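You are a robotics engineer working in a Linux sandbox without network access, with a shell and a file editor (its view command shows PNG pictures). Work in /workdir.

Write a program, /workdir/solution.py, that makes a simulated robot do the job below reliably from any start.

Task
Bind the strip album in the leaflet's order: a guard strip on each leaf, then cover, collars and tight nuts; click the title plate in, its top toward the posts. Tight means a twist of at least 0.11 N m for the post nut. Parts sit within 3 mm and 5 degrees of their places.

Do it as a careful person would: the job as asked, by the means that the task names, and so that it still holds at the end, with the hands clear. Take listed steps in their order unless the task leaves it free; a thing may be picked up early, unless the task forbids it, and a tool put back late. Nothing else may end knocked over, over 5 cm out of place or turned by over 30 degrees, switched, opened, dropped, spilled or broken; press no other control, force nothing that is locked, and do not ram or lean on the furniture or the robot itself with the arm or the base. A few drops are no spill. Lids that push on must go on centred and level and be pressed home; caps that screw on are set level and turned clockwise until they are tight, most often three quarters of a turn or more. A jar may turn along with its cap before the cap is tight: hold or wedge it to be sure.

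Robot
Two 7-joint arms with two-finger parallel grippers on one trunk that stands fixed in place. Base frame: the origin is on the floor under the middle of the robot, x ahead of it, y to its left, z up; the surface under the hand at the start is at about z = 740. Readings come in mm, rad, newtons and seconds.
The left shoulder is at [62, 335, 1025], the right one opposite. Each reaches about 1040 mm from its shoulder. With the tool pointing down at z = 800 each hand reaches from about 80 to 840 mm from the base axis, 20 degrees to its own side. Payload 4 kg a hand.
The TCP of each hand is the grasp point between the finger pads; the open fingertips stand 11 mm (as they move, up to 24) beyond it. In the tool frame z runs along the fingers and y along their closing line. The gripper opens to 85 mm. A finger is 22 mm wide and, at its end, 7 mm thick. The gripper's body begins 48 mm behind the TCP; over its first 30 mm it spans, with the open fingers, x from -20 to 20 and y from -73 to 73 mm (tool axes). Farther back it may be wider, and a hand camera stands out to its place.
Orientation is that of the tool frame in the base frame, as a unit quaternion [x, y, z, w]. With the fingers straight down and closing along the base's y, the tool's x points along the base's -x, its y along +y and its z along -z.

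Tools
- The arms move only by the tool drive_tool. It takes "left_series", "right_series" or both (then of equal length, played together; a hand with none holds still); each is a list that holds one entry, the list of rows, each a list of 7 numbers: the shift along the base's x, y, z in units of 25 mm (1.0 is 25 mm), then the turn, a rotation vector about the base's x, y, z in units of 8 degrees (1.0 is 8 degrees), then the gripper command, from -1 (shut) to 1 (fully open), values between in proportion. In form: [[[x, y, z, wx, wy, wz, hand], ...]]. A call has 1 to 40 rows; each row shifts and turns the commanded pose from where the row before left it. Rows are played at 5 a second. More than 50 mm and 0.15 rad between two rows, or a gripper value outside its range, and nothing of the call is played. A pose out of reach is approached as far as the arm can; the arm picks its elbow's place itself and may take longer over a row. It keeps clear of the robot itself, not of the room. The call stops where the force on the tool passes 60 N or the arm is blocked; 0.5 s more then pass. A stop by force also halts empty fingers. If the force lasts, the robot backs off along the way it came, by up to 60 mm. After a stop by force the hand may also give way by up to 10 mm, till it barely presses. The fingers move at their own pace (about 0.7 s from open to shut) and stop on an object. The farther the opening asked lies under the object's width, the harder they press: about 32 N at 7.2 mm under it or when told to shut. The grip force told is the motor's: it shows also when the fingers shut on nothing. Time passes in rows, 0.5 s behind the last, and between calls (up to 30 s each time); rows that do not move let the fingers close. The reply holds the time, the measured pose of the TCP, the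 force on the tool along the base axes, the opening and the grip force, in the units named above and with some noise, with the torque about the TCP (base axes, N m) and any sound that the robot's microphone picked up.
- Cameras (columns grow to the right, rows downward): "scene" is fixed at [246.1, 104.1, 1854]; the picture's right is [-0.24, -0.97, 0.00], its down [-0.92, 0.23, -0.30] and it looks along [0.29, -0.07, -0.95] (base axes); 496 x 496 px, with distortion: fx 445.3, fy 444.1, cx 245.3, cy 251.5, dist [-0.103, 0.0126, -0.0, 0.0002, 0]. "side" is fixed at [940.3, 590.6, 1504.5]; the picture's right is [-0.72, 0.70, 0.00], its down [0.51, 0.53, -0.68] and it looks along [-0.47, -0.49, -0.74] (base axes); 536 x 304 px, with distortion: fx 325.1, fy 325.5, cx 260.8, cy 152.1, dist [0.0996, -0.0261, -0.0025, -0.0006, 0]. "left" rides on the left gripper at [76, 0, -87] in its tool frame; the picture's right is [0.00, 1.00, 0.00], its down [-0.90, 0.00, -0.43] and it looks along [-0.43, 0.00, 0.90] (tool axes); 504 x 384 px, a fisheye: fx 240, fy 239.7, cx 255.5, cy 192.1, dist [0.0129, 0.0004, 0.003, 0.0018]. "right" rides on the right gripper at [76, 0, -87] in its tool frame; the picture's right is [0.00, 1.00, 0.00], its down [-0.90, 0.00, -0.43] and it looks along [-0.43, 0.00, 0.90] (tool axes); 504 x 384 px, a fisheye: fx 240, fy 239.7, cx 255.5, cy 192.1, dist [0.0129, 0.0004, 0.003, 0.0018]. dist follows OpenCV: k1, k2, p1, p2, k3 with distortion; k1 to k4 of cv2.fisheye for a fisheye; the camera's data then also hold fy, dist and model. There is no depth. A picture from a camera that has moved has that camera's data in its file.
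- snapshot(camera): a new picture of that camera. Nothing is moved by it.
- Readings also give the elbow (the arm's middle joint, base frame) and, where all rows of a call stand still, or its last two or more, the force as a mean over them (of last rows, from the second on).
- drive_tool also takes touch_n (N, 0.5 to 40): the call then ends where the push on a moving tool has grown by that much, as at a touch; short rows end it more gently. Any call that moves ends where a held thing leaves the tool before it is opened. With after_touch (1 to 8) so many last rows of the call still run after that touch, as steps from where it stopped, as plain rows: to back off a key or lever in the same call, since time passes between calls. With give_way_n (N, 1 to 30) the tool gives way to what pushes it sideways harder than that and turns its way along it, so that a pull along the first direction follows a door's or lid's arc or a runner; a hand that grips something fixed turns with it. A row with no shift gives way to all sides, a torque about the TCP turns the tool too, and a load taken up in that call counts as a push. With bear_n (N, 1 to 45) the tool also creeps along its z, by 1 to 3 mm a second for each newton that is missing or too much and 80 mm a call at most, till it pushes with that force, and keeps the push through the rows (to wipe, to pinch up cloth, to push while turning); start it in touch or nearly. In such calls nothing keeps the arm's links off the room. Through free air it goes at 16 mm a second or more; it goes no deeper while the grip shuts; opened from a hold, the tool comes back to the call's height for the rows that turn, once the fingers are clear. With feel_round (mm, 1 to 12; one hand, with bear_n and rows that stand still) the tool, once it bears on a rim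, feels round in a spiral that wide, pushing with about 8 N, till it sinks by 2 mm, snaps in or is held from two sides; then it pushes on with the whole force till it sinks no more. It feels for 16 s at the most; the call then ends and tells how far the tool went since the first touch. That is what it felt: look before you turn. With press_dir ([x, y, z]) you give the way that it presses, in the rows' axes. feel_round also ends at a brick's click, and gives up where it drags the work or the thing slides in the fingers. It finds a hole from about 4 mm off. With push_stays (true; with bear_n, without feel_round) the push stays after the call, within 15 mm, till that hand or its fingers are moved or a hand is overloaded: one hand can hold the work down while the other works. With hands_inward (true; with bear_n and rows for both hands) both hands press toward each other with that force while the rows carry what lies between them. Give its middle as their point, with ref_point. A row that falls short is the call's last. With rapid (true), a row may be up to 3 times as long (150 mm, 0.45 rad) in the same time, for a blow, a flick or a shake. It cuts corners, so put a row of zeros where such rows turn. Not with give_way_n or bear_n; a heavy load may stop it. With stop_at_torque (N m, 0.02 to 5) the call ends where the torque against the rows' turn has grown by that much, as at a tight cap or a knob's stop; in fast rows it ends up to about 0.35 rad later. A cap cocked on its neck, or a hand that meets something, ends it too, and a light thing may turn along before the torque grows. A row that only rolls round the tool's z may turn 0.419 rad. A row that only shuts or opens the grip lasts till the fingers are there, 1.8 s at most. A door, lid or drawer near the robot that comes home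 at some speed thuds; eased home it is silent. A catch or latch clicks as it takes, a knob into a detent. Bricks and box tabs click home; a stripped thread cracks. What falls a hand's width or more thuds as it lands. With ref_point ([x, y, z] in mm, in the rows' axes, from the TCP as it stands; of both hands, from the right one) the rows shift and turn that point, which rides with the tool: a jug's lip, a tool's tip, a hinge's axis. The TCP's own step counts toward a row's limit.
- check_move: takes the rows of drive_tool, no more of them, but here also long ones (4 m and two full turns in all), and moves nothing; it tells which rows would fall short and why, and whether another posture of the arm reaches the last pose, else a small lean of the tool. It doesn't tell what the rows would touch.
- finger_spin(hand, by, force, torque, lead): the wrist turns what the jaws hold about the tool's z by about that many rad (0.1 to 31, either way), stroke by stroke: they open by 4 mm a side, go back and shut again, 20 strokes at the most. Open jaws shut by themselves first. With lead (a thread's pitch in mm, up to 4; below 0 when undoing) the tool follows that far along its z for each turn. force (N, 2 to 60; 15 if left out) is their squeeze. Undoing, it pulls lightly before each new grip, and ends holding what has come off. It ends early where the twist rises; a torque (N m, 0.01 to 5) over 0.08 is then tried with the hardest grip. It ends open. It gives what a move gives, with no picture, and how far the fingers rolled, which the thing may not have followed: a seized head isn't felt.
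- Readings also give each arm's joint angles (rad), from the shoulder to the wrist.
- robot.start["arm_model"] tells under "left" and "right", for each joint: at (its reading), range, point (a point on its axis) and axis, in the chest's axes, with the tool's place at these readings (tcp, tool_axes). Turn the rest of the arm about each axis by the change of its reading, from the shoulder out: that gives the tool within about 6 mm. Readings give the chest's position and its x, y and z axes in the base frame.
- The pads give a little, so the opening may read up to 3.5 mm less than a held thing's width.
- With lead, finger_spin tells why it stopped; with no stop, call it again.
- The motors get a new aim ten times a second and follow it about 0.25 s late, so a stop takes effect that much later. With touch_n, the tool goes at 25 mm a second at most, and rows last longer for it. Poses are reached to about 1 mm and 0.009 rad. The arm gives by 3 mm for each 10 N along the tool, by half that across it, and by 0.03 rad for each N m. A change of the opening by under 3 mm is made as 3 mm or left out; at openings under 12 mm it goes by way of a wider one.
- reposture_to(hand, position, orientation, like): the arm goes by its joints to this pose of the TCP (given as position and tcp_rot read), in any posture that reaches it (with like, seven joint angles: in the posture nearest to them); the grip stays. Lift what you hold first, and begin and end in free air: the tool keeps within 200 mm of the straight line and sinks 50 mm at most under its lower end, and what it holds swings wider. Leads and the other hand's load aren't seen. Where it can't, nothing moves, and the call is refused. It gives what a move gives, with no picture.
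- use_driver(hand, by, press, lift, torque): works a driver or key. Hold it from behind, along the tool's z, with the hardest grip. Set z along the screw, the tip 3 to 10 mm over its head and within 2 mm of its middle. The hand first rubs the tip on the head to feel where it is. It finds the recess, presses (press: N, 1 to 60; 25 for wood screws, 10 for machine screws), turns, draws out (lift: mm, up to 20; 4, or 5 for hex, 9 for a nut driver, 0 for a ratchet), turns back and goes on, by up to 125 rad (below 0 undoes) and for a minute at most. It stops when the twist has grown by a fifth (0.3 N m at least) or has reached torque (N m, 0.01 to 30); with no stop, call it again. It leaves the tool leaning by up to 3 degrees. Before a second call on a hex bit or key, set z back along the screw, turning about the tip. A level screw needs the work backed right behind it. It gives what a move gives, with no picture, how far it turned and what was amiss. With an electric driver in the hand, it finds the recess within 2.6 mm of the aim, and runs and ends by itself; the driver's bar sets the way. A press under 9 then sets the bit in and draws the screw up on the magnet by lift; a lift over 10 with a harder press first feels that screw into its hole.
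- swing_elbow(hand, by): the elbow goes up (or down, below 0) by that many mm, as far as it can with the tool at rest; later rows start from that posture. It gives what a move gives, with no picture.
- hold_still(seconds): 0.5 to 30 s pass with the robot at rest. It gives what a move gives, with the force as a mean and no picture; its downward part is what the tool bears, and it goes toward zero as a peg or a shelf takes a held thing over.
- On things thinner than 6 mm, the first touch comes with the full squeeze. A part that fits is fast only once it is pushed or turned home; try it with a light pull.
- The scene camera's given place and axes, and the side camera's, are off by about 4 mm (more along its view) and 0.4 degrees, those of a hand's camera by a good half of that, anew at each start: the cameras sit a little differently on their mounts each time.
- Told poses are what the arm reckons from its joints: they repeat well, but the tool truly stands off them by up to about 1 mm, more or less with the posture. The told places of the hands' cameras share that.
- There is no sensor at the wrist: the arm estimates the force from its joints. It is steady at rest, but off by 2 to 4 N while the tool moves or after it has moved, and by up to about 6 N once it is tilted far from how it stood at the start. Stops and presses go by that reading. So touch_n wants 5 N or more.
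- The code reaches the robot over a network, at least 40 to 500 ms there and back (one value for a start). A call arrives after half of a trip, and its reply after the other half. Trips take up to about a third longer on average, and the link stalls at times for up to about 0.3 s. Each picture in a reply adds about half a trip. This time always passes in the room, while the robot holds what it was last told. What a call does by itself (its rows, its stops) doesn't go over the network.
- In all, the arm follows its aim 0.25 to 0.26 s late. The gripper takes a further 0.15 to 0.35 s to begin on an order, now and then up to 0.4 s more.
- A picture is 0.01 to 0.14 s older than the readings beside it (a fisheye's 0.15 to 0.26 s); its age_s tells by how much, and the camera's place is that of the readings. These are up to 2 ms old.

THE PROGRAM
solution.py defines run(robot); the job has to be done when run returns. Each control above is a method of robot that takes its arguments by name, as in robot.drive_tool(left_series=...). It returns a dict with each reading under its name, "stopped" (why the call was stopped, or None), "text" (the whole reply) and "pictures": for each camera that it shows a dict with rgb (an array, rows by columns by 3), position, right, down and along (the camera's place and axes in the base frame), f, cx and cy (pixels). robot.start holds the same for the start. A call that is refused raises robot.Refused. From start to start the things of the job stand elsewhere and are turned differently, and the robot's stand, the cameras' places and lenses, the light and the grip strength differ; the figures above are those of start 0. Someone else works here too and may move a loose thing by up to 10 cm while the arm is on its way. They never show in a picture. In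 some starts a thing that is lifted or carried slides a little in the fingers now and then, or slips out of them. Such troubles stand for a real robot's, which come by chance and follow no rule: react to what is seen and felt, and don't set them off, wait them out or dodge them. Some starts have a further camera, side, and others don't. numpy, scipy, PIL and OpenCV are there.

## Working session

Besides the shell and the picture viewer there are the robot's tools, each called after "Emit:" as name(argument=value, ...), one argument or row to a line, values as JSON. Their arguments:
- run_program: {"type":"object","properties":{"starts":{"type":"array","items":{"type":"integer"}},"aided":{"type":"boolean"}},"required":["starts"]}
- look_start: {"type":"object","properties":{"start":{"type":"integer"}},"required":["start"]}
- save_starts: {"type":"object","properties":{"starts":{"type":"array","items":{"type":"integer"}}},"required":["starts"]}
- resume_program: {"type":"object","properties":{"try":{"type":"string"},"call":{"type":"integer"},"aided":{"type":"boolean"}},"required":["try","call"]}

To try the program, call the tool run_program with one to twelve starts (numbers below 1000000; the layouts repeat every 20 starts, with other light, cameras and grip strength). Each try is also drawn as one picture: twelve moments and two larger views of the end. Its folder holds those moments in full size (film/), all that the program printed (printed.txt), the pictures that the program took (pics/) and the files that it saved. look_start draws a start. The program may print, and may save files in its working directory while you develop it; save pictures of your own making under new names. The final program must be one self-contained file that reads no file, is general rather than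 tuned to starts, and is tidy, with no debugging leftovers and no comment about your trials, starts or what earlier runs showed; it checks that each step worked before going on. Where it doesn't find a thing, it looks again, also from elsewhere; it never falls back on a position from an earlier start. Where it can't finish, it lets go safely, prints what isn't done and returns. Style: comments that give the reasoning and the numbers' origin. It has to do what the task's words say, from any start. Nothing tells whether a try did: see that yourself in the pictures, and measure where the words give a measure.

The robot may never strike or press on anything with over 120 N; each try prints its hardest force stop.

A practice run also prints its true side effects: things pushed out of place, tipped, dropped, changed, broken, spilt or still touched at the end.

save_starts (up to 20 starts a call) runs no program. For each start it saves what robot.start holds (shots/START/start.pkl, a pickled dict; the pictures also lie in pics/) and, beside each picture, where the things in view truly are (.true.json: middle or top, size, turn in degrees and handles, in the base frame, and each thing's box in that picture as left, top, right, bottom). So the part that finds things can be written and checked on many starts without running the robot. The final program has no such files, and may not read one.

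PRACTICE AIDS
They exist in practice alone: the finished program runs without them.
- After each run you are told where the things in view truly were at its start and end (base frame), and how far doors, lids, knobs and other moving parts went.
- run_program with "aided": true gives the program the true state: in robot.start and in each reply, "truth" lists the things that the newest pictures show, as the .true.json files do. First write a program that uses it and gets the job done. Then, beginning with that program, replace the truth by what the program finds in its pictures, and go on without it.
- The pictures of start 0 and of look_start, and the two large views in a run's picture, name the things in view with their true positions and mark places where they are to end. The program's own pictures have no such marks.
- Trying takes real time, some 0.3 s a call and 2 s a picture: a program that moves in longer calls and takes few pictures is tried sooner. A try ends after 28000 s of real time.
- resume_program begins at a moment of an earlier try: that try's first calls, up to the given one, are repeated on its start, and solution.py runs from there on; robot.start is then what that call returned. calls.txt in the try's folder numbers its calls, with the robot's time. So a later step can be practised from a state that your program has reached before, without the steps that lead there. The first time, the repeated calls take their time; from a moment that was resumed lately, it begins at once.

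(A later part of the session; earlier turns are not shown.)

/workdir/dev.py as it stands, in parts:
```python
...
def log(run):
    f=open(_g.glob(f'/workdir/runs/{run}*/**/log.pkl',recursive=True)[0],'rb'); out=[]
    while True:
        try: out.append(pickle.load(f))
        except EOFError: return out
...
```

```bash
cd /workdir && cat src/c_edges.py src/d_parts.py
```

```text
# ---------------------------------------------------------------- edge models
# A model maps the camera's place in a part's frame to rows of edge samples. Shade is +1
# where the outside must be the brighter side, -1 for the darker and 0 for either.
POINT, OUT, ALONG, SHADE = slice(0, 3), slice(3, 6), slice(6, 9), 9


def segment(a, b, outward, shade=0, pitch=3.0):
    a, b = np.array(a, float), np.array(b, float)
    length = np.linalg.norm(b - a)
    s = np.linspace(1.2, length - 1.2, max(2, int(length / pitch)))[:, None] / length
    return np.hstack([a + s * (b - a), np.tile([*outward, *(b - a) / length, shade], (len(s), 1))])


def rectangle(half_x, y0, y1, z, shade=0):
    """Ends are sampled more densely than sides: they alone fix the lengthwise place."""
    return np.vstack([segment((-half_x, y0, z), (half_x, y0, z), (0, -1, 0), shade),
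                      segment((-half_x, y1, z), (half_x, y1, z), (0, 1, 0), shade),
                      segment((-half_x, y0, z), (-half_x, y1, z), (-1, 0, 0), shade, 1.8),
                      segment((half_x, y0, z), (half_x, y1, z), (1, 0, 0), shade, 1.8)])


def ring(x, y, z, radius, shade=0, count=16):
    a = (np.arange(count) + 0.5) * 2 * np.pi / count
    out = np.c_[np.cos(a), np.sin(a), 0 * a]
    return np.c_[(x, y, z) + radius * out, out, np.cross(UP, out), 0 * a + shade]


def facing(edges, eye):
    """How wide a wall 1 mm high below each edge looks from the eye; negative if it faces away."""
    to_eye = eye - edges[:, POINT]
    return (to_eye * edges[:, OUT]).sum(1) / np.abs(to_eye[:, 2])


def outline(edges, height, eye):
    """A prism's silhouette: the lower edge where the wall faces the eye, else the upper one."""
    out = edges.copy()
    out[facing(edges, eye) > 0, 2] -= height
    return out


def bore(x, y, z, depth, eye, shade=0):
    """A hole's rim, without the side where its wall shows and blurs into the top face."""
    rim = ring(x, y, z, HOLE_R, shade, 20)
    return rim[-facing(rim, eye) * depth < 0.9]


def flanks(x, y, z0, z1, radius, eye):
    """The two silhouette lines of an upright cylinder."""
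    to_eye = np.array([eye[0] - x, eye[1] - y, 0.0])
    far = np.linalg.norm(to_eye)
    if far < 4 * radius:
        return np.zeros((0, 10))
    lean, lines = radius / far, []
    for side in (1, -1):
        out = (lean * to_eye + side * np.sqrt(1 - lean ** 2) * np.cross(UP, to_eye)) / far
        lines.append(segment((x, y, z0) + radius * out, (x, y, z1) + radius * out, out, 0, 1.8))
    return np.vstack(lines)


# ---------------------------------------------------------------- fitting edge models

class Fit:
    """A fitted pose; support is the share of the visible edge samples that the picture bears out."""

    def __init__(self, where, support, count, fix=None):
        self.pose, self.support, self.count, self.fix = where, support, count, fix


def find_edges(view, camera, where, model, span):
    """Searches span pixels across each visible edge sample. Gives the samples, the pixels
    found, the normals, each edge's polarity, and which searches found anything."""
    edges = model(apply(inv(where), camera[:3, 3]))
    edges = edges[view.sees(apply(where, edges[:, POINT]))]
    if not len(edges):
        return np.zeros((0, 3)), np.zeros((0, 2)), np.zeros((0, 2)), np.zeros(0), np.zeros(0, bool)
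    uv, out, along = (view.project(apply(where, edges[:, POINT] + 0.05 * step), camera)
                      for step in (0, edges[:, OUT], edges[:, ALONG]))
    along = (along - uv) / (np.linalg.norm(along - uv, axis=1)[:, None] + 1e-12)
    normal = along[:, ::-1] * (1, -1)
    normal *= np.sign((normal * (out - uv)).sum(1))[:, None]
    s = np.arange(-span - 1.0, span + 1.01, 0.25)
    line = uv[:, None] + s[:, None] * normal[:, None]
    colour = sum(view.sample(line + k * along[:, None]) for k in (-1.2, 0, 1.2)) / 3
    rise, s = colour[:, 6:] - colour[:, :-6], s[3:-3]
    polarity = np.sign(rise @ (0.2, 0.7, 0.1))
    # Contrast counts relative to the brightness at that place, so shade does not hide an edge.
    strength = np.linalg.norm(rise, axis=2) / np.sqrt(colour.mean((1, 2)) + 20)[:, None]
    a, b, c = strength[:, :-2], strength[:, 1:-1], strength[:, 2:]
    peak = (b >= a) & (b > c) & (b > 0.9) & (polarity[:, 1:-1] * edges[:, SHADE, None] >= 0)
    best = (peak * b / (1 + (s[1:-1] / span) ** 2)).argmax(1)
    row = np.arange(len(uv))
    a, b, c = a[row, best], b[row, best], c[row, best]
    offset = s[best + 1] + 0.125 * np.clip((a - c) / (a - 2 * b + c - 1e-9), -1, 1)
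    return edges[:, POINT], uv + offset[:, None] * normal, normal, polarity[row, best + 1], peak.any(1)


def fit(views, model, guess, sigma, spans=(4, 3, 2, 1.5), mount_sigma=(0,) * 6):
    """Robust least squares of a model's edges on pictures. sigma tells how far the part may be
    from the guess, along and about its own axes; mount_sigma does so for the camera's mount.
    One more unknown takes up bloom: blur shifts every edge toward its dark side."""
    sigma = np.r_[sigma, mount_sigma, 0.4]
    free, x = np.flatnonzero(sigma), np.zeros(13)

    def residuals(x):
        where, fix = guess @ twist(x[:6]), twist(x[6:12])
        return np.concatenate([((view.project(apply(where, p), view.pose @ fix) - uv) * n).sum(1) - x[12] * sign
                               for view, (p, uv, n, sign, _) in zip(views, found)])

    for span in spans:
        found = [find_edges(v, v.pose @ twist(x[6:12]), guess @ twist(x[:6]), model, span) for v in views]
        ok = np.concatenate([f[4] for f in found])
        if ok.sum() < 6:
            return Fit(guess, 0.0, len(ok))
        r = residuals(x)
        slope = np.array([(residuals(x + 1e-3 * np.eye(13)[i]) - r) * 1e3 for i in free]).T
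        for scale in span * np.array([0.7, 0.5, 0.35, 0.3, 0.3]):
            w = 2.0 * ok / (1 + (r / scale) ** 2) ** 2
            step = np.linalg.solve(slope.T @ (slope * w[:, None]) + np.diag(sigma[free] ** -2.0),
                                   -slope.T @ (w * r) - x[free] / sigma[free] ** 2)
            x[free] += step
            r = r + slope @ step
    good = np.split(ok & (np.abs(r) < 0.7), np.cumsum([len(f[4]) for f in found])[:-1])
    support = min(g.sum() / max(len(g), 8) for g in good)
    return Fit(guess @ twist(x[:6]), support, len(ok), twist(x[6:12]))


def edge_field(view, where, half, step):
    """Edge directions on a plane as doubled-angle vectors, whose length levels off at 1 so
    that an outline counts by how complete it is, not by its contrast."""
    image, valid = view.plan(where, half, step)
    image = cv2.GaussianBlur(image, (0, 0), 0.7)
    gx, gy = (cv2.Sobel(image, cv2.CV_32F, i, 1 - i) / 8 for i in (1, 0))
    power = (gx * gx + gy * gy).sum(2) + 0.3 * (cv2.blur(image.mean(2), (7, 7)) + 20)
    field = np.dstack([(gx * gx - gy * gy).sum(2), 2 * (gx * gy).sum(2)]) / power[..., None]
    field *= cv2.erode(np.uint8(valid), np.ones((3, 3)))[..., None]
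    return cv2.GaussianBlur(field, (0, 0), 0.6)


def match(view, model, top, guess, half, turns, step=1.0, most=1):
    """Tries a level part at every place within half of the guess and at every one of the turns.
    Gives up to most (score, pose) pairs, the best first."""
    edges = model(np.array([0.0, 0.0, 1e6]))
    radius = int(np.hypot(edges[:, 0], edges[:, 1]).max() / step) + 2
    half = np.round(np.broadcast_to(half, 2) / step) * step
    field = edge_field(view, guess @ pose(z=top), half + radius * step, step)
    best = turn = None
    for angle in turns:
        cell = (apply(pose(yaw=angle), edges[:, POINT])[:, :2] / step).round().astype(int) + radius
        doubled = 2 * (np.arctan2(edges[:, 4], edges[:, 3]) + np.radians(angle))
        template = np.zeros((2 * radius + 1, 2 * radius + 1, 2), np.float32)
        np.add.at(template, (cell[:, 1], cell[:, 0]), np.c_[np.cos(doubled), np.sin(doubled)] / len(edges))
        score = cv2.matchTemplate(field, template, cv2.TM_CCORR)
        if best is None:
            best, turn = score, np.full(score.shape, float(angle))
        turn[score > best] = angle
        best = np.maximum(best, score)
    out = []
    for _ in range(most):
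        row, col = np.unravel_index(best.argmax(), best.shape)
        out.append((best[row, col], guess @ pose(col * step - half[0], row * step - half[1], 0, turn[row, col])))
        cv2.circle(best, (int(col), int(row)), int(12 / step), -1.0, -1)
    return out


# ---------------------------------------------------------------- the parts
# A part's frame has its origin under its middle, x along it and y toward the posts' side.
# Outlines are drawn 0.2 mm inside the nominal size because the edges are eased.

def leaf_edges(eye):
    body = outline(rectangle(71.8, -27.8, 10.3, 6), 6, eye)
    hinge = outline(rectangle(71.8, 12.5, 27.8, 2), 2, eye)
    return np.vstack([body[body[:, 4] < 0.5], hinge[hinge[:, 4] > -0.5], rectangle(55.3, -22.0, 3.4, 6, -1)]
                     + [bore(x, y, 2, 2, eye) for x, y in POSTS])


def strip_edges(eye):
    return np.vstack([outline(rectangle(71.9, -7.4, 7.4, 4, -1), 0, eye)]
                     + [bore(x, 0, 4, 0, eye, 1) for x, _ in POSTS])


def cover_edges(eye):
    return np.vstack([outline(rectangle(74.8, -28.8, 28.8, 7), 7, eye), rectangle(29.6, -19.5, 1.6, 7)]
                     + [bore(x, y, 7, 7, eye) for x, y in POSTS])


def board_edges(eye):
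    return outline(rectangle(74.8, -29.8, 29.8, 7.7, 1), 7.4, eye)


def post_edges(eye, foot):
    """Both posts above a height. The tip is chamfered over its last 1.2 mm."""
    edges = []
    for x, y in POSTS:
        tip = ring(x, y, POST_TOP - 1.2, POST_R, 0, 12)
        slant = facing(tip, eye)
        edges += [flanks(x, y, foot, POST_TOP - 1, POST_R, eye), tip[(slant < 0.02) & (slant > -1)]]
    return np.vstack(edges)


def plate_edges(eye):
    return outline(rectangle(28.8, -9.7, 9.7, 9), 8.7, eye)


def collar_edges(eye):
    return np.vstack([outline(ring(0, 0, 6, 8.9, 0, 36), 6, eye), ring(0, 0, 6, HOLE_R, 0, 12)])


def nut_edges(eye):
    return outline(ring(0, 0, 8.5, 10.8, -1, 40), 8.2, eye)
```

```bash
cd /workdir && cat src/e_arm.py src/z_dev.py dev.py lib0.py
```

```text
# ---------------------------------------------------------------- the arms

class Trouble(Exception):
    """A step did not work out."""


class Arm:
    """One arm. Its poses are those of the hand: the TCP with z up, the camera on its -x side
    and the fingers closing along its y."""

    def __init__(self, robot, name):
        self.robot, self.name = robot, name
        self.side = 1 if name == "left" else -1
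        self.shoulder = np.array([62.0, 335.0 * self.side])
        self.read(robot.start)
        self.aim, self.readings, self.order = self.pose, 1, self.gap
        self.mount = inv(self.pose) @ View(robot.start["pictures"][name]).pose

    def read(self, reply):
        tool = np.eye(4)
        tool[:3, :3] = Rotation.from_quat(reply[self.name + "_tcp_rot"]).as_matrix()
        tool[:3, 3] = reply[self.name + "_position"]
        self.pose = tool @ DOWN
        self.gap = reply[self.name + "_finger_gap"]
        self.wrist = -self.side * np.degrees(reply[self.name + "_joint angles"][6])
        self.force = np.array(reply[self.name + "_force"], float)
        self.stopped, self.text = reply.get("stopped"), reply.get("text", "")

    def look(self):
        """The camera's place is derived from the hand's reading: its told place wanders 1 mm against that."""
        picture = self.robot.snapshot(camera=self.name)["pictures"][self.name]
        return View(picture).ride(self.pose, self.mount, self.gap)

    def easy_yaw(self, where):
        """The wrist is in the middle of its range when the camera is on the side away from the shoulder."""
        x, y = where[:2, 3] - self.shoulder
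        return np.degrees(np.arctan2(y, x)) - 180.0

    def strain(self, where):
        return abs(wrap(yaw_of(where) - self.easy_yaw(where)))

    def _state(self, where):
        """Place, yaw, pitch and roll. Yaw is counted from the wrist's middle, so no turn crosses its stop."""
        yaw, pitch, roll = Rotation.from_matrix(where[:3, :3]).as_euler("ZYX", degrees=True)
        easy = self.easy_yaw(where)
        return np.r_[where[:3, 3], easy + wrap(yaw - easy), pitch, roll]

    def move(self, *targets, gap=None, step=40.0, rest=1, **options):
        """Goes through the targets in straight lines of at most step mm and 8 degrees a row."""
        self.order = self.order if gap is None else gap
        grip = float(np.clip(self.order / 42.5 - 1, -1, 1))
        rows, last, state = [], self.aim, self._state(self.aim)
        wound = self.easy_yaw(last) + self.wrist
        state[3] = wound + wrap(state[3] - wound)
        for target in targets:
            goal = self._state(target)
            change = goal - state
            count = int(max(np.linalg.norm(change[:3]) / step, np.linalg.norm(change[3:]) / 8.0)) + 1
            for between in np.linspace(state, goal, count + 1)[1:]:
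                now = twist([*between[:3], *Rotation.from_euler("ZYX", between[3:], True).as_rotvec(degrees=True)])
                rows.append([*map(float, (now - last)[:3, 3] / 25), *map(float, untwist(now @ inv(last))[3:] / 8), grip])
                last = now
            state = goal
        rows += [[0.0] * 6 + [grip]] * rest
        for first in range(0, len(rows), 40):
            self.read(self.robot.drive_tool(**{self.name + "_series": [rows[first:first + 40]]}, **options))
            if self.stopped:
                break
        # Rows add to the commanded pose, which is not told. It restarts from the tool's place after
        # a stop or a guarded call; as the tool settles up to 0.5 mm off it, readings are averaged.
        off = untwist(inv(last) @ self.pose)
        astray = np.linalg.norm(off[:3]) > 4 or np.linalg.norm(off[3:]) > 3
        if options:
            self.aim, self.readings = (at_height(last, self.pose[2, 3]) if self.stopped else last), 0
            return
        self.readings = 1 if self.stopped or astray else min(self.readings + 1, 6)
        self.aim = last @ twist(off / self.readings)
        if self.stopped or astray:
            raise Trouble(f"the {self.name} arm did not get there ({self.stopped or 'fell short'})")

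    def jaws(self, gap):
        self.move(gap=gap, rest=2)


import pickle as _pk, glob as _gl, os as _os
from PIL import Image as _Im
REPLAY=None
def _load(run):
    d=_gl.glob(f'/workdir/runs/{run}*')[0]; f=open(d+'/log.pkl','rb'); L=[]
    while True:
        try: L.append(_pk.load(f))
        except Exception: break
    return L
def _full(rep):
    rep=dict(rep); rep['pictures']={c:dict(p,rgb=cv2.imdecode(p['png'],1)) for c,p in rep['pictures'].items()}; return rep
class _Rec:
    def __init__(s, r):
        s._r=r; s.old=_load(REPLAY[0])[:REPLAY[1]+1] if REPLAY else []
        s.start=_full(s.old[0][2]) if s.old else r.start
        s.Refused=r.Refused; s.n=0; s.f=open('log.pkl','wb'); s._put('start',{},s.start)
    def _put(s,name,kw,rep):
        d={k:v for k,v in rep.items() if k!='pictures'}
        d['pictures']={c:dict({k:v for k,v in p.items() if k!='rgb'},png=cv2.imencode('.png',np.asarray(p['rgb'],np.uint8))[1]) for c,p in (rep.get('pictures') or {}).items()}
        _pk.dump((name,kw,d),s.f); s.f.flush()
    def __getattr__(s,name):
        def g(**kw):
            if s.n+1<len(s.old):
                assert s.old[s.n+1][0]==name,(s.n+1,name,s.old[s.n+1][0]); rep=_full(s.old[s.n+1][2])
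            else: rep=getattr(s._r,name)(**kw)
            s.n+=1; s._put(name,kw,rep); s.last=rep; return rep
        return g
def fmt(T): return '[%.2f %.2f %.2f yaw %.2f tilt %.2f]'%(*T[:3,3],yaw_of(T),tilt_of(T))
def six(T): return str(untwist(T).round(2).tolist())
def extra(t): return ' | '.join(l for l in t.split('\n') if not l.startswith(('left','right','chest','clock')))
_run=run
def run(robot):
    global R
    R=_Rec(robot); _run(R)
import sys; sys.path.insert(0,'/workdir')
from lib0 import *
import glob as _g
for _f in sorted(_g.glob('/workdir/src/[a-y]_*.py')): exec(compile(open(_f).read(),_f,'exec'))
def qpose(p,q):
    t=np.eye(4); t[:3,:3]=Rotation.from_quat(q).as_matrix(); t[:3,3]=p; return t
def mount_of(s,h):
    d=load(s); return inv(qpose(d[h+'_position'],d[h+'_tcp_rot']))@View(d['pictures'][h]).told
def draw(v,items,k=2,mask=True):
    im=v.rgb.astype(np.uint8).copy()
    if mask: im[cv2.morphologyEx(v.clear,cv2.MORPH_GRADIENT,np.ones((2,2)))>0]=(255,0,255)
    im=up(im,k).copy()
    for model,T in items:
        e=model(apply(inv(T),v.pose[:3,3])); P=apply(T,e[:,:3]); ok=v.sees(P)
        for u in v.project(P[ok]): cv2.circle(im,tuple(((u*k+(k-1)/2)*16).astype(int).tolist()),12,(0,255,255),-1,cv2.LINE_AA,4)
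    return im
def fmt(T): return '[%.2f %.2f %.2f yaw %.2f tilt %.2f]'%(*T[:3,3],yaw_of(T),tilt_of(T))
def log(run):
    f=open(_g.glob(f'/workdir/runs/{run}*/**/log.pkl',recursive=True)[0],'rb'); out=[]
    while True:
        try: out.append(pickle.load(f))
        except EOFError: return out
def lpic(L,i,c=None):
    P=L[i][2]['pictures']; p=dict(P[c] if c else list(P.values())[0]); p['rgb']=cv2.imdecode(p['png'],1); return p
np.set_printoptions(suppress=True,linewidth=200)
def lview(L,i,mount):
    c,=L[i][2]['pictures']; j=i
    while c+'_position' not in L[j][2]: j-=1
    r=L[j][2]; return View(lpic(L,i)).ride(qpose(r[c+'_position'],r[c+'_tcp_rot'])@DOWN,mount,r[c+'_finger_gap'])
def crop(v,P,h=40,k=5,im=None):
    u=v.project(np.array(P,float)).round().astype(int); a=np.pad(v.rgb.astype(np.uint8),((h,h),(h,h),(0,0)))
    return up(a[u[1]:u[1]+2*h,u[0]:u[0]+2*h],k)
def dcrop(v,items,P,h=40,k=5):
    u=v.project(np.array(P,float)).round().astype(int).clip(0,[503,383])*k; a=np.pad(draw(v,items,k),((h*k,h*k),(h*k,h*k),(0,0)))
    return a[u[1]:u[1]+2*h*k,u[0]:u[0]+2*h*k]
import pickle, json, numpy as np, cv2
from PIL import Image
def load(s):
    return pickle.load(open(f'/workdir/shots/{s}/start.pkl','rb'))
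def truth(s):
    out=[]
    import glob
    for f in glob.glob(f'/workdir/shots/{s}/pics/*.true.json'):
        for t in json.load(open(f))['things']:
            if not any(t['name']==o['name'] and t['centre']==o['centre'] for o in out): out.append(t)
    return out
def up(a,k=2): return cv2.resize(a,None,fx=k,fy=k,interpolation=cv2.INTER_CUBIC)
def save(a,n): Image.fromarray(a).save('/workdir/v/'+n+'.png')
import glob,os
def pic(run,n):
    f=glob.glob(f'/workdir/runs/{run}*/pics/{n:03d}_*.png')[0]
    d=json.load(open(f[:-4]+'.json')); d={k:(np.array(v) if isinstance(v,list) else v) for k,v in d.items()}
    d['rgb']=np.array(Image.open(f).convert('RGB')); return d
def grid(ims,n):
    ims=list(ims)
    h=max(i.shape[0] for i in ims); w=max(i.shape[1] for i in ims)
    ims=[np.pad(i if i.ndim==3 else np.dstack([i]*3),((0,h-i.shape[0]),(0,w-i.shape[1]),(0,0))) for i in ims]
    while len(ims)%n: ims.append(ims[0]*0)
    return np.vstack([np.hstack(ims[i:i+n]) for i in range(0,len(ims),n)])
def axes(p):
    M=np.array([p['right'],p['down'],p['along']],float); u,_,vt=np.linalg.svd(M); return u@vt
def project(p,P):
    c=(np.asarray(P,float)-p['position'])@axes(p).T; k=p['dist']
    if p['model']=='fisheye':
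        r=np.hypot(c[...,0],c[...,1])+1e-9; t=np.arctan2(r,c[...,2]); t2=t*t
        s=t*(1+t2*(k[0]+t2*(k[1]+t2*(k[2]+t2*k[3]))))/r
        x=c[...,0]*s; y=c[...,1]*s
    else:
        a=c[...,0]/c[...,2]; b=c[...,1]/c[...,2]; r2=a*a+b*b; s=1+r2*(k[0]+r2*(k[1]+r2*k[4]))
        x=a*s+2*k[2]*a*b+k[3]*(r2+2*a*a); y=b*s+k[2]*(r2+2*b*b)+2*k[3]*a*b
    return np.stack([x*p['f']+p['cx'],y*p['fy']+p['cy']],-1)
def ray(p,uv):
    uv=np.asarray(uv,float); x=(uv[...,0]-p['cx'])/p['f']; y=(uv[...,1]-p['cy'])/p['fy']; k=p['dist']
    d=np.hypot(x,y)+1e-9; t=d.copy()
    for _ in range(10):
        t2=t*t; t=d/(1+t2*(k[0]+t2*(k[1]+t2*(k[2]+t2*k[3]))))
    return np.stack([x/d*np.sin(t),y/d*np.sin(t),np.cos(t)],-1)@axes(p)
def onz(p,uv,z):
    r=ray(p,uv); return p['position']+r*((z-p['position'][2])/r[...,2])[...,None]
def rect(p,c,yaw,z,w,h,res=.2,gridmm=0):
    a=np.radians(yaw); X=np.array([np.cos(a),np.sin(a),0]); Y=np.array([-np.sin(a),np.cos(a),0])
    u,v=np.meshgrid(np.arange(-w/2,w/2+1e-6,res),np.arange(h/2,-h/2-1e-6,-res))
    P=np.array([c[0],c[1],z])+u[...,None]*X+v[...,None]*Y
    m=project(p,P).astype(np.float32)
    im=cv2.remap(p['rgb'],m[...,0],m[...,1],cv2.INTER_CUBIC)
    if gridmm:
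        g=(np.abs(u/gridmm-np.round(u/gridmm))<res/gridmm/2)&(np.abs(v/gridmm-np.round(v/gridmm))<res/gridmm*2.5)|(np.abs(v/gridmm-np.round(v/gridmm))<res/gridmm/2)&(np.abs(u/gridmm-np.round(u/gridmm))<res/gridmm*2.5)
        im[g]=(0,255,255)
    return im
```

```bash
cd /workdir && cat x1.py x3.py x4.py x5.py
```

```text
def run(robot):
    tr=[]
    T=robot.start['truth']
    things=T if isinstance(T,list) else sum([v if isinstance(v,list) else v.get('things',[]) for v in T.values()],[])
    for t in things:
        if not any(t['name']==o['name'] and t['centre']==o['centre'] for o in tr): tr.append(t)
    def get(n,z): return [pose(t['centre'][0],t['centre'][1],z,t['yaw_deg'] if 'yaw_deg' in t else t['yaw']) for t in tr if n in t['name']]
    L,Rr=Arm(robot,'left'),Arm(robot,'right')
    board=get('board',740)[0]
    def park(a): a.move(at_height(a.aim,max(a.aim[2,3],880)),pose(330,a.side*430,900,-180))
    park(L);park(Rr)
    bare=lambda e: np.vstack([board_edges(e),post_edges(e,20)])
    for a in (L,Rr):
        V=[]
        opts=sorted([board@pose(0,0,125,y) for y in (0,90,180,270)],key=lambda t:a._state(t)[3])
        for t in opts:
            if a.strain(t)>150: continue
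            a.move(t); V.append(a.look())
        f=fit(V,bare,board,[5,5,.3,0,0,5],(6,5,4,3,2,1.5),[2,2,3,.3,.3,.3]); a.mount=a.mount@f.fix; board=f.pose
        print('cal',fmt(board),f.support,six(f.fix)); park(a)
    strips=sorted(get('strip',750),key=lambda t:t[0,3])
    seq=[]
    for i,c in enumerate('yellow blue red green orange purple'.split()):
        seq.append((c,get(c,750)[0],leaf_edges,56,pose(0,0,8+6*i),8+6*i,6))
        seq.append(('strip',strips[i],strip_edges,15,pose(0,20,10+6*i),14+6*i,4))
    seq.append(('cover',get('cover',750)[0],cover_edges,58,pose(0,0,44),44,7))
    cur=None
    for name,T,model,w,seat,top,th in seq:
        a=L if T[1,3]>0 else Rr
        if cur is not None and cur is not a: park(cur)
        cur=a
        flip=min((0,180),key=lambda y:a.strain(board@pose(yaw=y)))
        grasp=pose(0,0,reach(w)-1.5,flip)
        a.move(at_height(a.aim,max(860,a.aim[2,3])),at_height(T@grasp,860),at_height(T@grasp,815),gap=85)
        v=a.look(); s,T=match(v,model,th,T,12,range(-6,7,2))[0]; f=fit([v],model,T,[4,4,.5,.3,.3,4]); T=f.pose
        print(R.n,name,'seen',round(s,2),fmt(T),round(f.support,2))
        a.move(at_height(T@grasp,795),gap=w+13,rest=3)
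        a.move(T@grasp,step=12)
        a.jaws(w-8); print('gap',a.gap,a.force)
        held=inv(a.pose)@T
        z=813-held[2,3]
        over=at_height(board@seat@inv(held),z)
        hov=min((at_height(board@pose(0,y,0)@inv(held),z) for y in (-85,105)),key=lambda t:t[0,3])
        a.move(at_height(a.aim,z+4),step=25,rest=0); a.move(at_height(hov,z+4),step=30)
        v=a.look(); H=v.hand
        f=fit([v],model,H@held,[1.5,1,1,1.5,2,1]); print(R.n,'held',six(inv(held)@inv(H)@f.pose),round(f.support,2),f.count); held=inv(H)@f.pose
        v.blockers=[(f.pose,(150,w,th))]
        mod=lambda e: np.vstack([(lambda b:b[(facing(b,e)>0)|(top<9)])(board_edges(e)),post_edges(e,top+2)])
        f=fit([v],mod,board,[3,3,.2,0,0,3]); print('board',six(inv(board)@f.pose),round(f.support,2),f.count); board=f.pose
        tgt=lambda h: at_height(board@seat,740+h)@inv(held)
        a.move(tgt(77),tgt(69.5),step=20)
        print('over',six(inv(tgt(69.5))@a.pose),a.force)
        v=a.look(); H=v.hand; f=fit([v],model,H@held,[1.5,1,1,1.5,2,1]); print(R.n,'held',six(inv(held)@inv(H)@f.pose),round(f.support,2))
        a.move(tgt(61),step=2,rest=2); print('in',six(inv(tgt(61))@a.pose),a.force)
        v=a.look(); H=v.hand; f=fit([v],model,H@held,[1.5,1,1,1.5,2,1]); print(R.n,'held',six(inv(held)@inv(H)@f.pose),round(f.support,2))
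        end=at_height(tgt(0),740+top+reach(w)+1.5)
        a.move(end,step=5,touch_n=8); print('down',six(inv(end)@a.pose),a.force,a.stopped)
        a.jaws(w+12); print(a.text[-200:].replace('\n',' | '))
        a.move(at_height(a.aim,850),step=25); a.jaws(85)
        v=a.look(); f=fit([v],model,board@seat,[2,2,2,2,2,2]); print(R.n,'seated',six(inv(board@seat)@f.pose),round(f.support,2))
    park(cur)


def run(robot):
    tr=[]
    T=robot.start['truth']
    things=T if isinstance(T,list) else sum([v if isinstance(v,list) else v.get('things',[]) for v in T.values()],[])
    for t in things:
        if not any(t['name']==o['name'] and t['centre']==o['centre'] for o in tr): tr.append(t)
    def get(n,z): return [pose(t['centre'][0],t['centre'][1],z,t['yaw_deg'] if 'yaw_deg' in t else t['yaw']) for t in tr if n in t['name']]
    L,Rr=Arm(robot,'left'),Arm(robot,'right')
    board=get('board',740)[0]
    def park(a): a.move(at_height(a.aim,max(a.aim[2,3],880)),pose(330,a.side*430,900,-180))
    park(L);park(Rr)
    bare=lambda e: np.vstack([board_edges(e),post_edges(e,20)])
    for a in (L,Rr):
        V=[]
        opts=sorted([board@pose(0,0,125,y) for y in (0,90,180,270)],key=lambda t:a._state(t)[3])
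        for t in opts:
            if a.strain(t)>150: continue
            a.move(t); V.append(a.look())
        f=fit(V,bare,board,[5,5,.3,0,0,5],(6,5,4,3,2,1.5),[2,2,3,.3,.3,.3]); a.mount=a.mount@f.fix; board=f.pose
        print('cal',fmt(board),f.support,six(f.fix)); park(a)
    strips=sorted(get('strip',750),key=lambda t:t[0,3])
    seq=[]
    for i,c in enumerate('yellow blue red green orange purple'.split()):
        seq.append((c,get(c,750)[0],leaf_edges,56,pose(0,0,8+6*i),8+6*i,6))
        seq.append(('strip',strips[i],strip_edges,15,pose(0,20,10+6*i),14+6*i,4))
    seq.append(('cover',get('cover',750)[0],cover_edges,58,pose(0,0,44),44,7))
    cur=None
    for name,T,model,w,seat,top,th in seq:
        a=L if T[1,3]>0 else Rr
        if cur is not None and cur is not a: park(cur)
        cur=a
        flip=min((0,180),key=lambda y:a.strain(board@pose(yaw=y)))
        grasp=pose(0,0,reach(w)-1.5,flip)
        a.move(at_height(a.aim,max(860,a.aim[2,3])),at_height(T@grasp,860),at_height(T@grasp,815),gap=85)
        v=a.look(); s,T=match(v,model,th,T,12,range(-6,7,2))[0]; f=fit([v],model,T,[4,4,.5,.3,.3,4]); T=f.pose
        print(R.n,name,'seen',round(s,2),fmt(T),round(f.support,2))
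        a.move(at_height(T@grasp,795),gap=w+13,rest=3)
        a.move(T@grasp,step=12)
        a.jaws(w-8); print('gap',a.gap,a.force)
        held=inv(a.pose)@T
        z=813-held[2,3]
        over=at_height(board@seat@inv(held),z)
        hov=min((at_height(board@pose(0,y,0)@inv(held),z) for y in (-85,105)),key=lambda t:t[0,3])
        a.move(at_height(a.aim,z+4),step=25,rest=0); a.move(at_height(hov,z+4),step=30)
        v=a.look(); H=v.hand
        f=fit([v],model,H@held,[1.5,1,1,1.5,2,1]); print(R.n,'held',six(inv(held)@inv(H)@f.pose),round(f.support,2),f.count); held=inv(H)@f.pose
        v.blockers=[(f.pose,(150,w,th))]
        mod=lambda e: np.vstack([(lambda b:b[(facing(b,e)>0)|(top<9)])(board_edges(e)),post_edges(e,top+2)])
        f=fit([v],mod,board,[3,3,.2,0,0,3]); print('board',six(inv(board)@f.pose),round(f.support,2),f.count); board=f.pose
        tgt=lambda h: at_height(board@seat,740+h)@inv(held)
        a.move(tgt(77),tgt(69.5),step=20)
        print('over',six(inv(tgt(69.5))@a.pose),a.force)
        v=a.look(); H=v.hand; f=fit([v],model,H@held,[1.5,1,1,1.5,2,1]); print(R.n,'held',six(inv(held)@inv(H)@f.pose),round(f.support,2))
        a.move(tgt(61),step=2,rest=2); print('in',six(inv(tgt(61))@a.pose),a.force)
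        v=a.look(); H=v.hand; f=fit([v],model,H@held,[1.5,1,1,1.5,2,1]); print(R.n,'held',six(inv(held)@inv(H)@f.pose),round(f.support,2))
        end=at_height(tgt(0),740+top+reach(w)+1.5)
        a.move(end,step=5,touch_n=8); print('down',six(inv(end)@a.pose),a.force,a.stopped)
        a.jaws(w+12); print(a.text[-200:].replace('\n',' | '))
        a.move(at_height(a.aim,850),step=25); a.jaws(85)
        v=a.look(); f=fit([v],model,board@seat,[2,2,2,2,2,2]); print(R.n,'seated',six(inv(board@seat)@f.pose),round(f.support,2))
    park(cur)
    print('=====')
    a=Rr
    def say(t): print(R.n,t,fmt(a.pose),a.force,R.last['right_ft_torque'],'gap',a.gap,R.last['right_gripper_force'],extra(a.text))
    def album(v):
        nonlocal board
        f=fit([v],cover_edges,board@pose(z=44),[3,3,.5,0,0,3]); c=f.pose
        g=fit([v],lambda e:post_edges(e,52),c@pose(z=-44),[.6,.6,.3,0,0,.3],(2,1.5,1.5)); print(R.n,'cover',fmt(c),round(f.support,2),'posts',six(inv(c@pose(z=-44))@g.pose),round(g.support,2),g.count)
        board=g.pose; return c
    T=pose(626,-352.3,750,-92.8); grasp=pose(0,0,reach(20)+4.8)
    a.move(at_height(T,860),at_height(T,800),gap=34); a.move(T@grasp,step=10); a.jaws(0); say('plate grip')
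    held=inv(a.pose)@T
    a.move(at_height(a.aim,850),at_height(board@pose(0,-60),850),at_height(board@pose(0,-60),835))
    v=a.look(); f=fit([v.brass()],plate_edges,v.hand@held,[1.5,.5,.5,.5,1,1]); print('held',six(inv(held)@inv(v.hand)@f.pose),f.support); held=inv(v.hand)@f.pose
    v.blockers=[(f.pose,(58,20,9))]; c=album(v)
    tgt=lambda h:c@pose(0,-9,7+h)@inv(held)
    a.move(tgt(16),tgt(3),step=15); say('over'); print(six(inv(tgt(3))@a.pose)); a.look()
    a.move(tgt(-10),step=1,touch_n=6); say('touch'); print(six(inv(tgt(0))@a.pose)); a.look()
    for i in range(9):
        r=robot.drive_tool(right_series=[[[0,0,-1/25,0,0,0,-1],[0]*6+[-1],[0]*6+[-1]]]); a.read(r); say('push'); 
    a.aim=a.aim@pose(z=-9); a.look()
    a.move(at_height(a.aim,a.pose[2,3]),touch_n=30); a.jaws(34); a.move(at_height(a.aim,835)); a.jaws(85); v=a.look(); c=album(v)
    f=fit([v.brass()],plate_edges,c@pose(0,-9,3),[2,2,2,0,0,2]); print('plate',six(inv(c)@f.pose),f.support)
    a.jaws(0); a.move(c@pose(0,-9,24.5+16),step=10); a.move(c@pose(0,-9,24.5),step=1,touch_n=6); say('feel'); print(six(inv(c)@a.pose))
    a.move(c@pose(0,-9,20),step=1,touch_n=25); say('press'); a.move(at_height(a.aim,850),gap=40)
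    for T,px in ((pose(408.6,-2.8,740,-180),50),(pose(428,-293,740,-180),-50)):
        a.move(at_height(T,850),at_height(T,790),gap=40); v=a.look(); f=fit([v],collar_edges,T,[3,3,0,0,0,0]); T=f.pose; print('collar',fmt(T),f.support)
        a.move(T@pose(z=24.3+1.2),step=10); a.jaws(0); say('grip'); held=inv(a.pose)@T
        P=board@pose(px,20,0,-90)
        a.move(at_height(a.aim,850),at_height(P@pose(30,0),850)); v=a.look(); f=fit([v],collar_edges,v.hand@held,[1.5,.5,.2,0,0,0]); print('held',six(inv(held)@inv(v.hand)@f.pose),f.support); held=inv(v.hand)@f.pose
        v.blockers=[(f.pose,(18,18,6))]; album(v); P=board@pose(px,20,0,-90)
        tgt=lambda h:P@pose(z=h)@inv(held)
        a.move(tgt(76),tgt(69),step=10); print(six(inv(tgt(69))@a.pose)); a.look()
        a.move(tgt(52),step=1.5,touch_n=6); say('down'); print(six(inv(tgt(51))@a.pose)); a.jaws(28); a.move(at_height(a.aim,850)); a.jaws(85); album(a.look())
    T=pose(496.5,43,740,-180)
    a.move(at_height(T,850),at_height(T,790),gap=40); v=a.look(); f=fit([v.brass()],nut_edges,T,[3,3,0,0,0,0]); T=f.pose; print('nut',fmt(T),f.support)
    a.move(T@pose(z=24.2+1.5),step=10); a.jaws(0); say('grip'); held=inv(a.pose)@T
    P=board@pose(50,20,0,-90)
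    a.move(at_height(a.aim,850),at_height(P@pose(30,0),850)); v=a.look(); f=fit([v.brass()],nut_edges,v.hand@held,[1.5,.5,.2,0,0,0]); print('held',six(inv(held)@inv(v.hand)@f.pose),f.support); held=inv(v.hand)@f.pose
    v.blockers=[(f.pose,(22,22,10))]; album(v); P=board@pose(50,20,0,-90)
    tgt=lambda h:P@pose(z=h)@inv(held)
    a.move(tgt(76),tgt(69),step=10); print(six(inv(tgt(69))@a.pose)); a.look()
    a.move(tgt(55),step=1,touch_n=6); say('down'); print(six(inv(tgt(57))@a.pose)); a.look()
    for i in range(4):
        a.read(robot.finger_spin(hand='right',by=12,force=15,torque=.16,lead=.8)); say('spin'); album(a.look())
        if 'twist' in a.text or 'tight' in a.text: break


def run(robot):
    tr=[]
    T=robot.start['truth']
    things=T if isinstance(T,list) else sum([v if isinstance(v,list) else v.get('things',[]) for v in T.values()],[])
    for t in things:
        if not any(t['name']==o['name'] and t['centre']==o['centre'] for o in tr): tr.append(t)
    def get(n,z): return [pose(t['centre'][0],t['centre'][1],z,t['yaw_deg'] if 'yaw_deg' in t else t['yaw']) for t in tr if n in t['name']]
    L,Rr=Arm(robot,'left'),Arm(robot,'right')
    board=get('board',740)[0]
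    def park(a): a.move(at_height(a.aim,max(a.aim[2,3],880)),pose(330,a.side*430,900,-180))
    park(L);park(Rr)
    bare=lambda e: np.vstack([board_edges(e),post_edges(e,20)])
    for a in (Rr,):
        V=[]
        opts=sorted([board@pose(0,0,125,y) for y in (0,90,180,270)],key=lambda t:a._state(t)[3])
        for t in opts:
            if a.strain(t)>150: continue
            a.move(t); V.append(a.look())
        f=fit(V,bare,board,[5,5,.3,0,0,5],(6,5,4,3,2,1.5),[2,2,3,.3,.3,.3]); a.mount=a.mount@f.fix; board=f.pose
        print('cal',fmt(board),f.support,six(f.fix))

    print('=====')
    def say(t):
        tt=[(o['name'][:9],o['centre'],o['yaw'],o['tilt'],o['foot_top_z']) for o in R.last['truth'] if 'board' in o['name'] or ('nut' in o['name'] and o['centre'][2]>760)]
        print(R.n,t,fmt(a.pose),a.force,R.last['right_ft_torque'],'gap',a.gap,R.last['right_gripper_force'],extra(a.text)[:70],R.last['clock'],tt)
    T=pose(496.5,43,740,-180)
    a.move(at_height(T,865),at_height(T,790),gap=40); v=a.look(); f=fit([v.brass()],nut_edges,T,[3,3,0,0,0,0]); T=f.pose; print('nut',fmt(T),f.support)
    a.move(T@pose(z=24.2+1.5),step=10); a.jaws(0); say('grip'); held=pose(z=740-a.pose[2,3])
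    P=board@pose(50,20); P=pose(*P[:3,3],a.easy_yaw(P)+138)
    tgt=lambda h:P@pose(z=h)@inv(held)
    a.move(at_height(a.aim,850),tgt(85),tgt(69))
    a.move(tgt(55),step=1,touch_n=6); say('down'); print(six(inv(tgt(57))@a.pose))
    def rows(r,**kw): a.read(robot.drive_tool(right_series=[[[0.,0.,dz/25,0.,0.,w/8,g/42.5-1] for dz,w,g in r]],**kw))
    G=17.5
    for k in range(14):
        if k: rows([(2.4,0,G),(0,0,30)]+[(0,23,30)]*12+[(0,0,G)]); say('back')
        rows([(-3,0,G),(0,-23,G)]); say(' t')
        for n in ((1,2,2,2,2,2) if k in(1,) or k>6 else (11,)):
            rows([(0,-23,G)]*n); say(' t')
            b=[o for o in R.last['truth'] if 'board' in o['name']]
            if b and abs(b[0]['yaw']+83)>12: break
        b=[o for o in R.last['truth'] if 'board' in o['name']]
        if b and abs(b[0]['yaw']+83)>12: break
    a.look()

    rows([(0,0,0)]); say('hard')
    rows([(-3,0,0)]*4); say('press')
    for i in range(14): rows([(0,-3,0),(0,0,0)]); say(' t')
    a.look()


def run(robot):
    tr=[]
    def note(T):
        for t in T:
            if not any(t['name']==o['name'] and np.allclose(t['centre'],o['centre'],atol=3) for o in tr): tr.append(t)
    note(robot.start['truth'])
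    def get(n,z): return [pose(t['centre'][0],t['centre'][1],z,t['yaw']) for t in tr if n in t['name']]
    L,Rr=Arm(robot,'left'),Arm(robot,'right')
    def look(a): v=a.look(); note(R.last['truth']); return v
    def park(a): a.move(at_height(a.aim,max(a.aim[2,3],880)),pose(330,a.side*430,900,-180))
    Rr.move(pose(430,-430,960,-90)); look(Rr)
    y=90 if L.wrist<0 else -90
    for yy in (400,230,60): L.move(pose(430,yy,960,y)); look(L)
    board=get('board',740)[-1]
    def cal(a):
        for t in sorted([board@pose(0,0,125,y) for y in (0,90,180,270)],key=lambda t:a._state(t)[3]*-np.sign(a.wrist)):
            if a.strain(t)<140: a.move(t); look(a)
    def close(a,T,z):
        T=min((T@pose(yaw=y) for y in (0,180)),key=lambda t:abs(a._state(t)[3]-a.easy_yaw(t)-a.wrist)+1000*(a.strain(t)>140))
        a.move(at_height(a.aim,860),at_height(T,860),at_height(T,z)); look(a)
    cal(L)
    for n in ('blue','purple','green','guard strip'): close(L,get(n,750)[0],815)
    for T in get('post collar',740)+get('post nut',740):
        if T[1,3]>0: close(L,pose(*T[:3,3],yaw_of(L.aim)),800)
    park(L)
    for yy in (-260,-90): Rr.move(pose(430,yy,960,-90)); look(Rr)
    cal(Rr)
    for n in ('orange album','red album','yellow album','album cover'): close(Rr,get(n,750)[0],815)
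    C=get('album cover',750)[0]; P=C@pose(0,-85)
    close(Rr,P,800); Rr.move(at_height(Rr.aim@pose(50,0),780)); look(Rr)
    for T in get('post collar',740)+get('post nut',740):
        if T[1,3]<=0: close(Rr,pose(*T[:3,3],yaw_of(Rr.aim)),800)
    park(Rr)
    for c in ('scene','side'):
        if c in robot.start['pictures']: robot.snapshot(camera=c); note(R.last['truth'])
    print([six(inv(C)@p) for p in get('title plate',750)],len(get('post nut',0)))
```

```bash
cd /workdir && ls runs | tail -30; nproc; free -g; python -c "
from dev import *
for s in (3,12,15):
    L=log(f'012_start{s}')
    name,kw,r=L[-1]
    print(s,len(L),name,[ (k,len(v[0])) for k,v in kw.items()]); print(r['text'][:1500])
print(L[0][2]['arm_model'])
"
```

```text
002_start0
003_start13
004_start13
005_start13
006_start13
007_start13
008_start13
009_start13
010_start13
011_start13
011_start33
011_start53
012_start0
012_start1
012_start12
012_start15
012_start2
012_start3
012_start4
012_start5
012_start6
012_start7
012_start8
012_start9
2
               total        used        free      shared  buff/cache   available
Mem:               3           0           3           0           0           3
Swap:              0           0           0
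3 51 drive_tool [('right_series', 9)]
clock: 71.0
left_position: [330.2, 430.9, 900.1]
left_tcp_rot: [1.0, 0.001, 0.001, 0.001]
left_force: [1.1, -0.7, -0.6]
left_ft_torque: [-0.01, 0.23, 0.08]
left_finger_gap: 85.3
left_gripper_force: 0.0
left_joint angles: [-1.051, 0.269, -0.817, 2.194, 0.276, 0.778, 0.051]
left_elbow: [107.1, 426.9, 1431.9]
right_position: [263.6, -302.7, 836.1]
right_tcp_rot: [0.707, -0.707, 0.001, 0.001]
right_force: [-0.1, -0.3, 1.8]
right_ft_torque: [-0.01, 0.02, 0.03]
right_finger_gap: 85.3
right_gripper_force: 0.0
right_joint angles: [-0.436, 0.278, -0.675, 2.529, 0.431, 0.429, -2.189]
right_elbow: [158.1, -383.0, 1429.9]
right hand out of reach, approached as far as the arm can: row 7 (row 7: joint 4 at its end (1 is at the shoulder); short by 6.0 mm and 0.0 rad)
right joints allow a turn about the tool's z of: [1.047, -6.283]
chest position: [-0.1, -0.0, 1024.7]
chest axes: [[1.0, 0.0, 0.0], [0.0, 1.0, 0.0], [0.0, 0.0, 1.0]]
12 10 drive_tool [('left_series', 11)]
clock: 15.1
left_position: [687.7, -21.8, 866.9]
left_tcp_rot: [-0.174, 0.985, -0.001, 0.001]
left_force: [-1.0, 1.4, -0.2]
left_ft_torque: [-0.13, -0.1, 0.19]
left_finger_gap: 85.2
left_gripper_force: 0.1
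left_joint angles: [0.503, 1.363, -0.763, 0.038, 0.757, 1.749, 2.264]
left_elbow: [424.0, 139.0, 1115.9]
left hand out of reach, approached as far as the arm can: row 10 (row 10: joint 4 at its end (1 is at the shoulder); short by 10.0 mm and 0.035 rad)
right_position: [429.8, -429.8, 959.4]
right_tcp_rot: [0.707, 0.707, 0.001, -0.003]
right_force: [0.4, -0.2, -1.2]
right_ft_torque: [-0.01, -0.12, 0.03]
right_finger_gap: 85.2
right_gripper_force: 0.0
right_joint angles: [-0.394, 0.281, -0.157, 1.829, 0.047, 1.038, 1.789]
right_elbow: [165.1, -380.1, 1429.0]
left joints allow a turn about the tool's z of: [0.698, -5.236]
chest position: [0.0, -0.0, 1024.6]
chest axes: [[1.0, 0.0, 0.0], [0.0, 1.0, 0.0], [0.0, 0.0, 1.0]]
15 49 drive_tool [('right_series', 15)]
clock: 73.2
left_position: [330.4, 430.0, 900.3]
left_tcp_rot: [1.0, 0.0, -0.001, 0.001]
left_force: [2.5, -0.6, -0.9]
left_ft_torque: [0.02, 0.38, 0.1]
left_finger_gap: 85.1
left_gripper_force: 0.0
left_joint angles: [-0.065, 0.175, 0.34, 2.222, -0.087, 0.759, 0.463]
left_elbow: [135.0, 341.0, 1439.2]
right_position: [711.9, -21.0, 859.3]
right_tcp_rot: [0.875, -0.485, -0.001, -0.002]
right_force: [-0.6, 0.0, -0.3]
right_ft_torque: [-0.08, -0.08, -0.07]
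right_finger_gap: 85.1
right_gripper_force: 0.1
right_joint angles: [0.44, 1.358, 0.077, 0.035, -0.079, 1.747, -1.45]
right_elbow: [434.1, -158.9, 1113.1]
right hand out of reach, approached as far as the arm can: row 12 (row 12: joint 4 at its end (1 is at the shoulder); short by 23.0 mm and 0.0 rad)
right joints allow a turn about the tool's z of: [1.571, -4.363]
chest position: [0.1, 0.0, 1024.7]
chest axes: [[1.0, 0.0, 0.0], [0.0, 1.0, 0.0], [0.0, 0.0, 1.0]]
{'left': {'at': [0.64298, 0.54768, 1.29573, 1.63171, -0.53704, 1.37567, -2.41868], 'range': [[-3.05433, 3.05433], [-2.19911, 2.19911], [-3.05433, 3.05433], [0.03491, 2.53073], [-3.05433, 3.05433], [-2.04204, 2.04204], [-3.05433, 3.05433]], 'point': [[60.0, 330.0, -128.4], [63.2, 334.3, 0.0], [154.7, 273.7, 179.6], [245.5, 203.5, 356.0], [402.0, 334.3, 312.6], [480.1, 402.9, 292.1], [480.4, 402.7, 124.7]], 'axis': [[0.0, 0.0, -1.0], [0.5996, 0.8003, 0.0], [0.4167, -0.3122, 0.8538], [-0.4948, 0.71, 0.5011], [0.7358, 0.649, -0.1931], [-0.6616, 0.7498, -0.001], [0.0012, -0.0003, -1.0]], 'slides': [False, False, False, False, False, False, False], 'tcp': [480.6, 402.7, -17.4], 'tool_axes': [[-1.0, -0.0001, -0.0012], [-0.0001, 1.0, -0.0003], [0.0012, -0.0003, -1.0]]}, 'right': {'at': [-0.02059, 0.57544, -0.70232, 1.31737, 0.3646, 1.37602, 2.47348], 'range': [[-3.05433, 3.05433], [-2.19911, 2.19911], [-3.05433, 3.05433], [0.03491, 2.53073], [-3.05433, 3.05433], [-2.04204, 2.04204], [-3.05433, 3.05433]], 'point': [[60.0, -330.0, -128.4], [59.9, -335.4, 0.0], [174.2, -344.1, 176.5], [285.3, -341.5, 355.3], [442.3, -209.5, 317.5], [523.6, -144.8, 297.2], [523.6, -144.2, 129.8]], 'axis': [[0.0, 0.0, 1.0], [0.0205, 0.9998, 0.0], [-0.544, 0.0112, -0.839], [-0.5261, 0.7744, 0.3515], [-0.7691, -0.6096, 0.1918], [-0.6209, 0.7839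, 0.0017], [-0.0004, -0.0025, 1.0]], 'slides': [False, False, False, False, False, False, False], 'tcp': [523.6, -143.9, -12.3], 'tool_axes': [[-1.0, -0.0017, -0.0004], [-0.0017, 1.0, 0.0025], [0.0004, 0.0025, -1.0]]}}
```

```bash
cd /workdir && head -c 3000 all.txt; wc all.txt
```

```text
== 0 {'scene': ((496, 496, 3), 445.3, 'radial', [246.1, 104.1, 1854.0]), 'right': ((384, 504, 3), 240.0, 'fisheye', [457.3, -100.8, 1074.6]), 'left': ((384, 504, 3), 240.0, 'fisheye', [433.6, 366.4, 1103.8]), 'side': ((304, 536, 3), 325.1, 'radial', [940.3, 590.6, 1504.5])} [508.7, 366.2, 1016.6] [534.0, -100.5, 988.3] [0.1, -0.1, 1024.9]
    album back board [584.0, -2.0, 773.0] [150.0, 60.0, 66.0] -173.0 [740.0, 805.0] {}
    album cover [483.0, -409.0, 753.0] [150.0, 58.0, 7.0] -117.0 [750.0, 757.0] {}
    blue album leaf [431.0, 165.0, 753.0] [144.0, 56.0, 6.0] -97.0 [750.0, 756.0] {}
    green album leaf [604.0, 143.0, 753.0] [144.0, 56.0, 6.0] -97.0 [750.0, 756.0] {}
    guard strip [416.0, 369.0, 752.0] [144.0, 15.0, 4.0] -90.0 [750.0, 754.0] {}
    guard strip [461.0, 368.0, 752.0] [144.0, 15.0, 4.0] -90.0 [750.0, 754.0] {}
    guard strip [506.0, 368.0, 752.0] [144.0, 15.0, 4.0] -90.0 [750.0, 754.0] {}
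    guard strip [551.0, 368.0, 752.0] [144.0, 15.0, 4.0] -90.0 [750.0, 754.0] {}
    guard strip [596.0, 368.0, 752.0] [144.0, 15.0, 4.0] -90.0 [750.0, 754.0] {}
    guard strip [641.0, 367.0, 752.0] [144.0, 15.0, 4.0] -90.0 [750.0, 754.0] {}
    orange album leaf [427.0, -216.0, 753.0] [144.0, 56.0, 6.0] -75.0 [750.0, 756.0] {}
    post collar [682.0, -136.0, 743.0] [18.0, 18.0, 6.0] 67.0 [740.0, 746.0] {}
    post collar [674.0, 175.0, 743.0] [18.0, 18.0, 6.0] -48.0 [740.0, 746.0] {}
    purple album leaf [517.0, 154.0, 753.0] [144.0, 56.0, 6.0] -97.0 [750.0, 756.0] {}
    red album leaf [511.0, -194.0, 753.0] [144.0, 56.0, 6.0] -75.0 [750.0, 756.0] {}
    yellow album leaf [595.0, -171.0, 753.0] [144.0, 56.0, 6.0] -75.0 [750.0, 756.0] {}
== 1 {'scene': ((496, 496, 3), 429.2, 'radial', [670.9, -103.9, 1870.5]), 'right': ((384, 504, 3), 240.0, 'fisheye', [429.1, -199.2, 1132.0]), 'left': ((384, 504, 3), 240.0, 'fisheye', [385.2, 289.5, 1107.4]), 'side': ((304, 536, 3), 337.7, 'radial', [110.4, -822.2, 1406.3])} [460.7, 288.9, 1020.3] [505.5, -198.4, 1045.5] [0.1, -0.0, 1024.7]
    album back board [490.0, -70.0, 773.0] [150.0, 60.0, 66.0] -119.0 [740.0, 805.0] {}
    album cover [498.0, -459.0, 753.0] [150.0, 58.0, 7.0] -105.0 [750.0, 757.0] {}
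    blue album leaf [502.0, 124.0, 753.0] [144.0, 56.0, 6.0] -104.0 [750.0, 756.0] {}
    green album leaf [671.0, 83.0, 753.0] [144.0, 56.0, 6.0] -104.0 [750.0, 756.0] {}
    guard strip [449.0, 303.0, 752.0] [144.0, 15.0, 4.0] -90.0 [750.0, 754.0] {}
    guard strip [494.0, 303.0, 752.0] [144.0, 15.0, 4.0] -90.0 [750.0, 754.0] {}
    guard strip [539.0, 303.0, 752.0] [144.0, 15.0, 4.0] -90.0 [750.0, 754.0] {}
    guard strip [584.0, 303.0, 752.0] [144.0, 15.0, 4.0] -90.0 [750.0, 754.0] {}
    guard strip [629.0, 303.0, 752.0] [144.0, 15.0, 4.0] -90.0 [750.0, 754.0] {}
    guard strip [674.0, 303.0, 752.0] [144.0, 15.0, 4.0] -90.0 [750.0, 754.0] {}
    orange album leaf [510.0, -263.0, 753.0] [144.0, 56.0, 6.0] -89.0 [750.0, 756.0] {}
    post collar [353.0, 279.0, 743.0] [18.0, 18.0, 6.0] -127.0   340  4920 33523 all.txt
```

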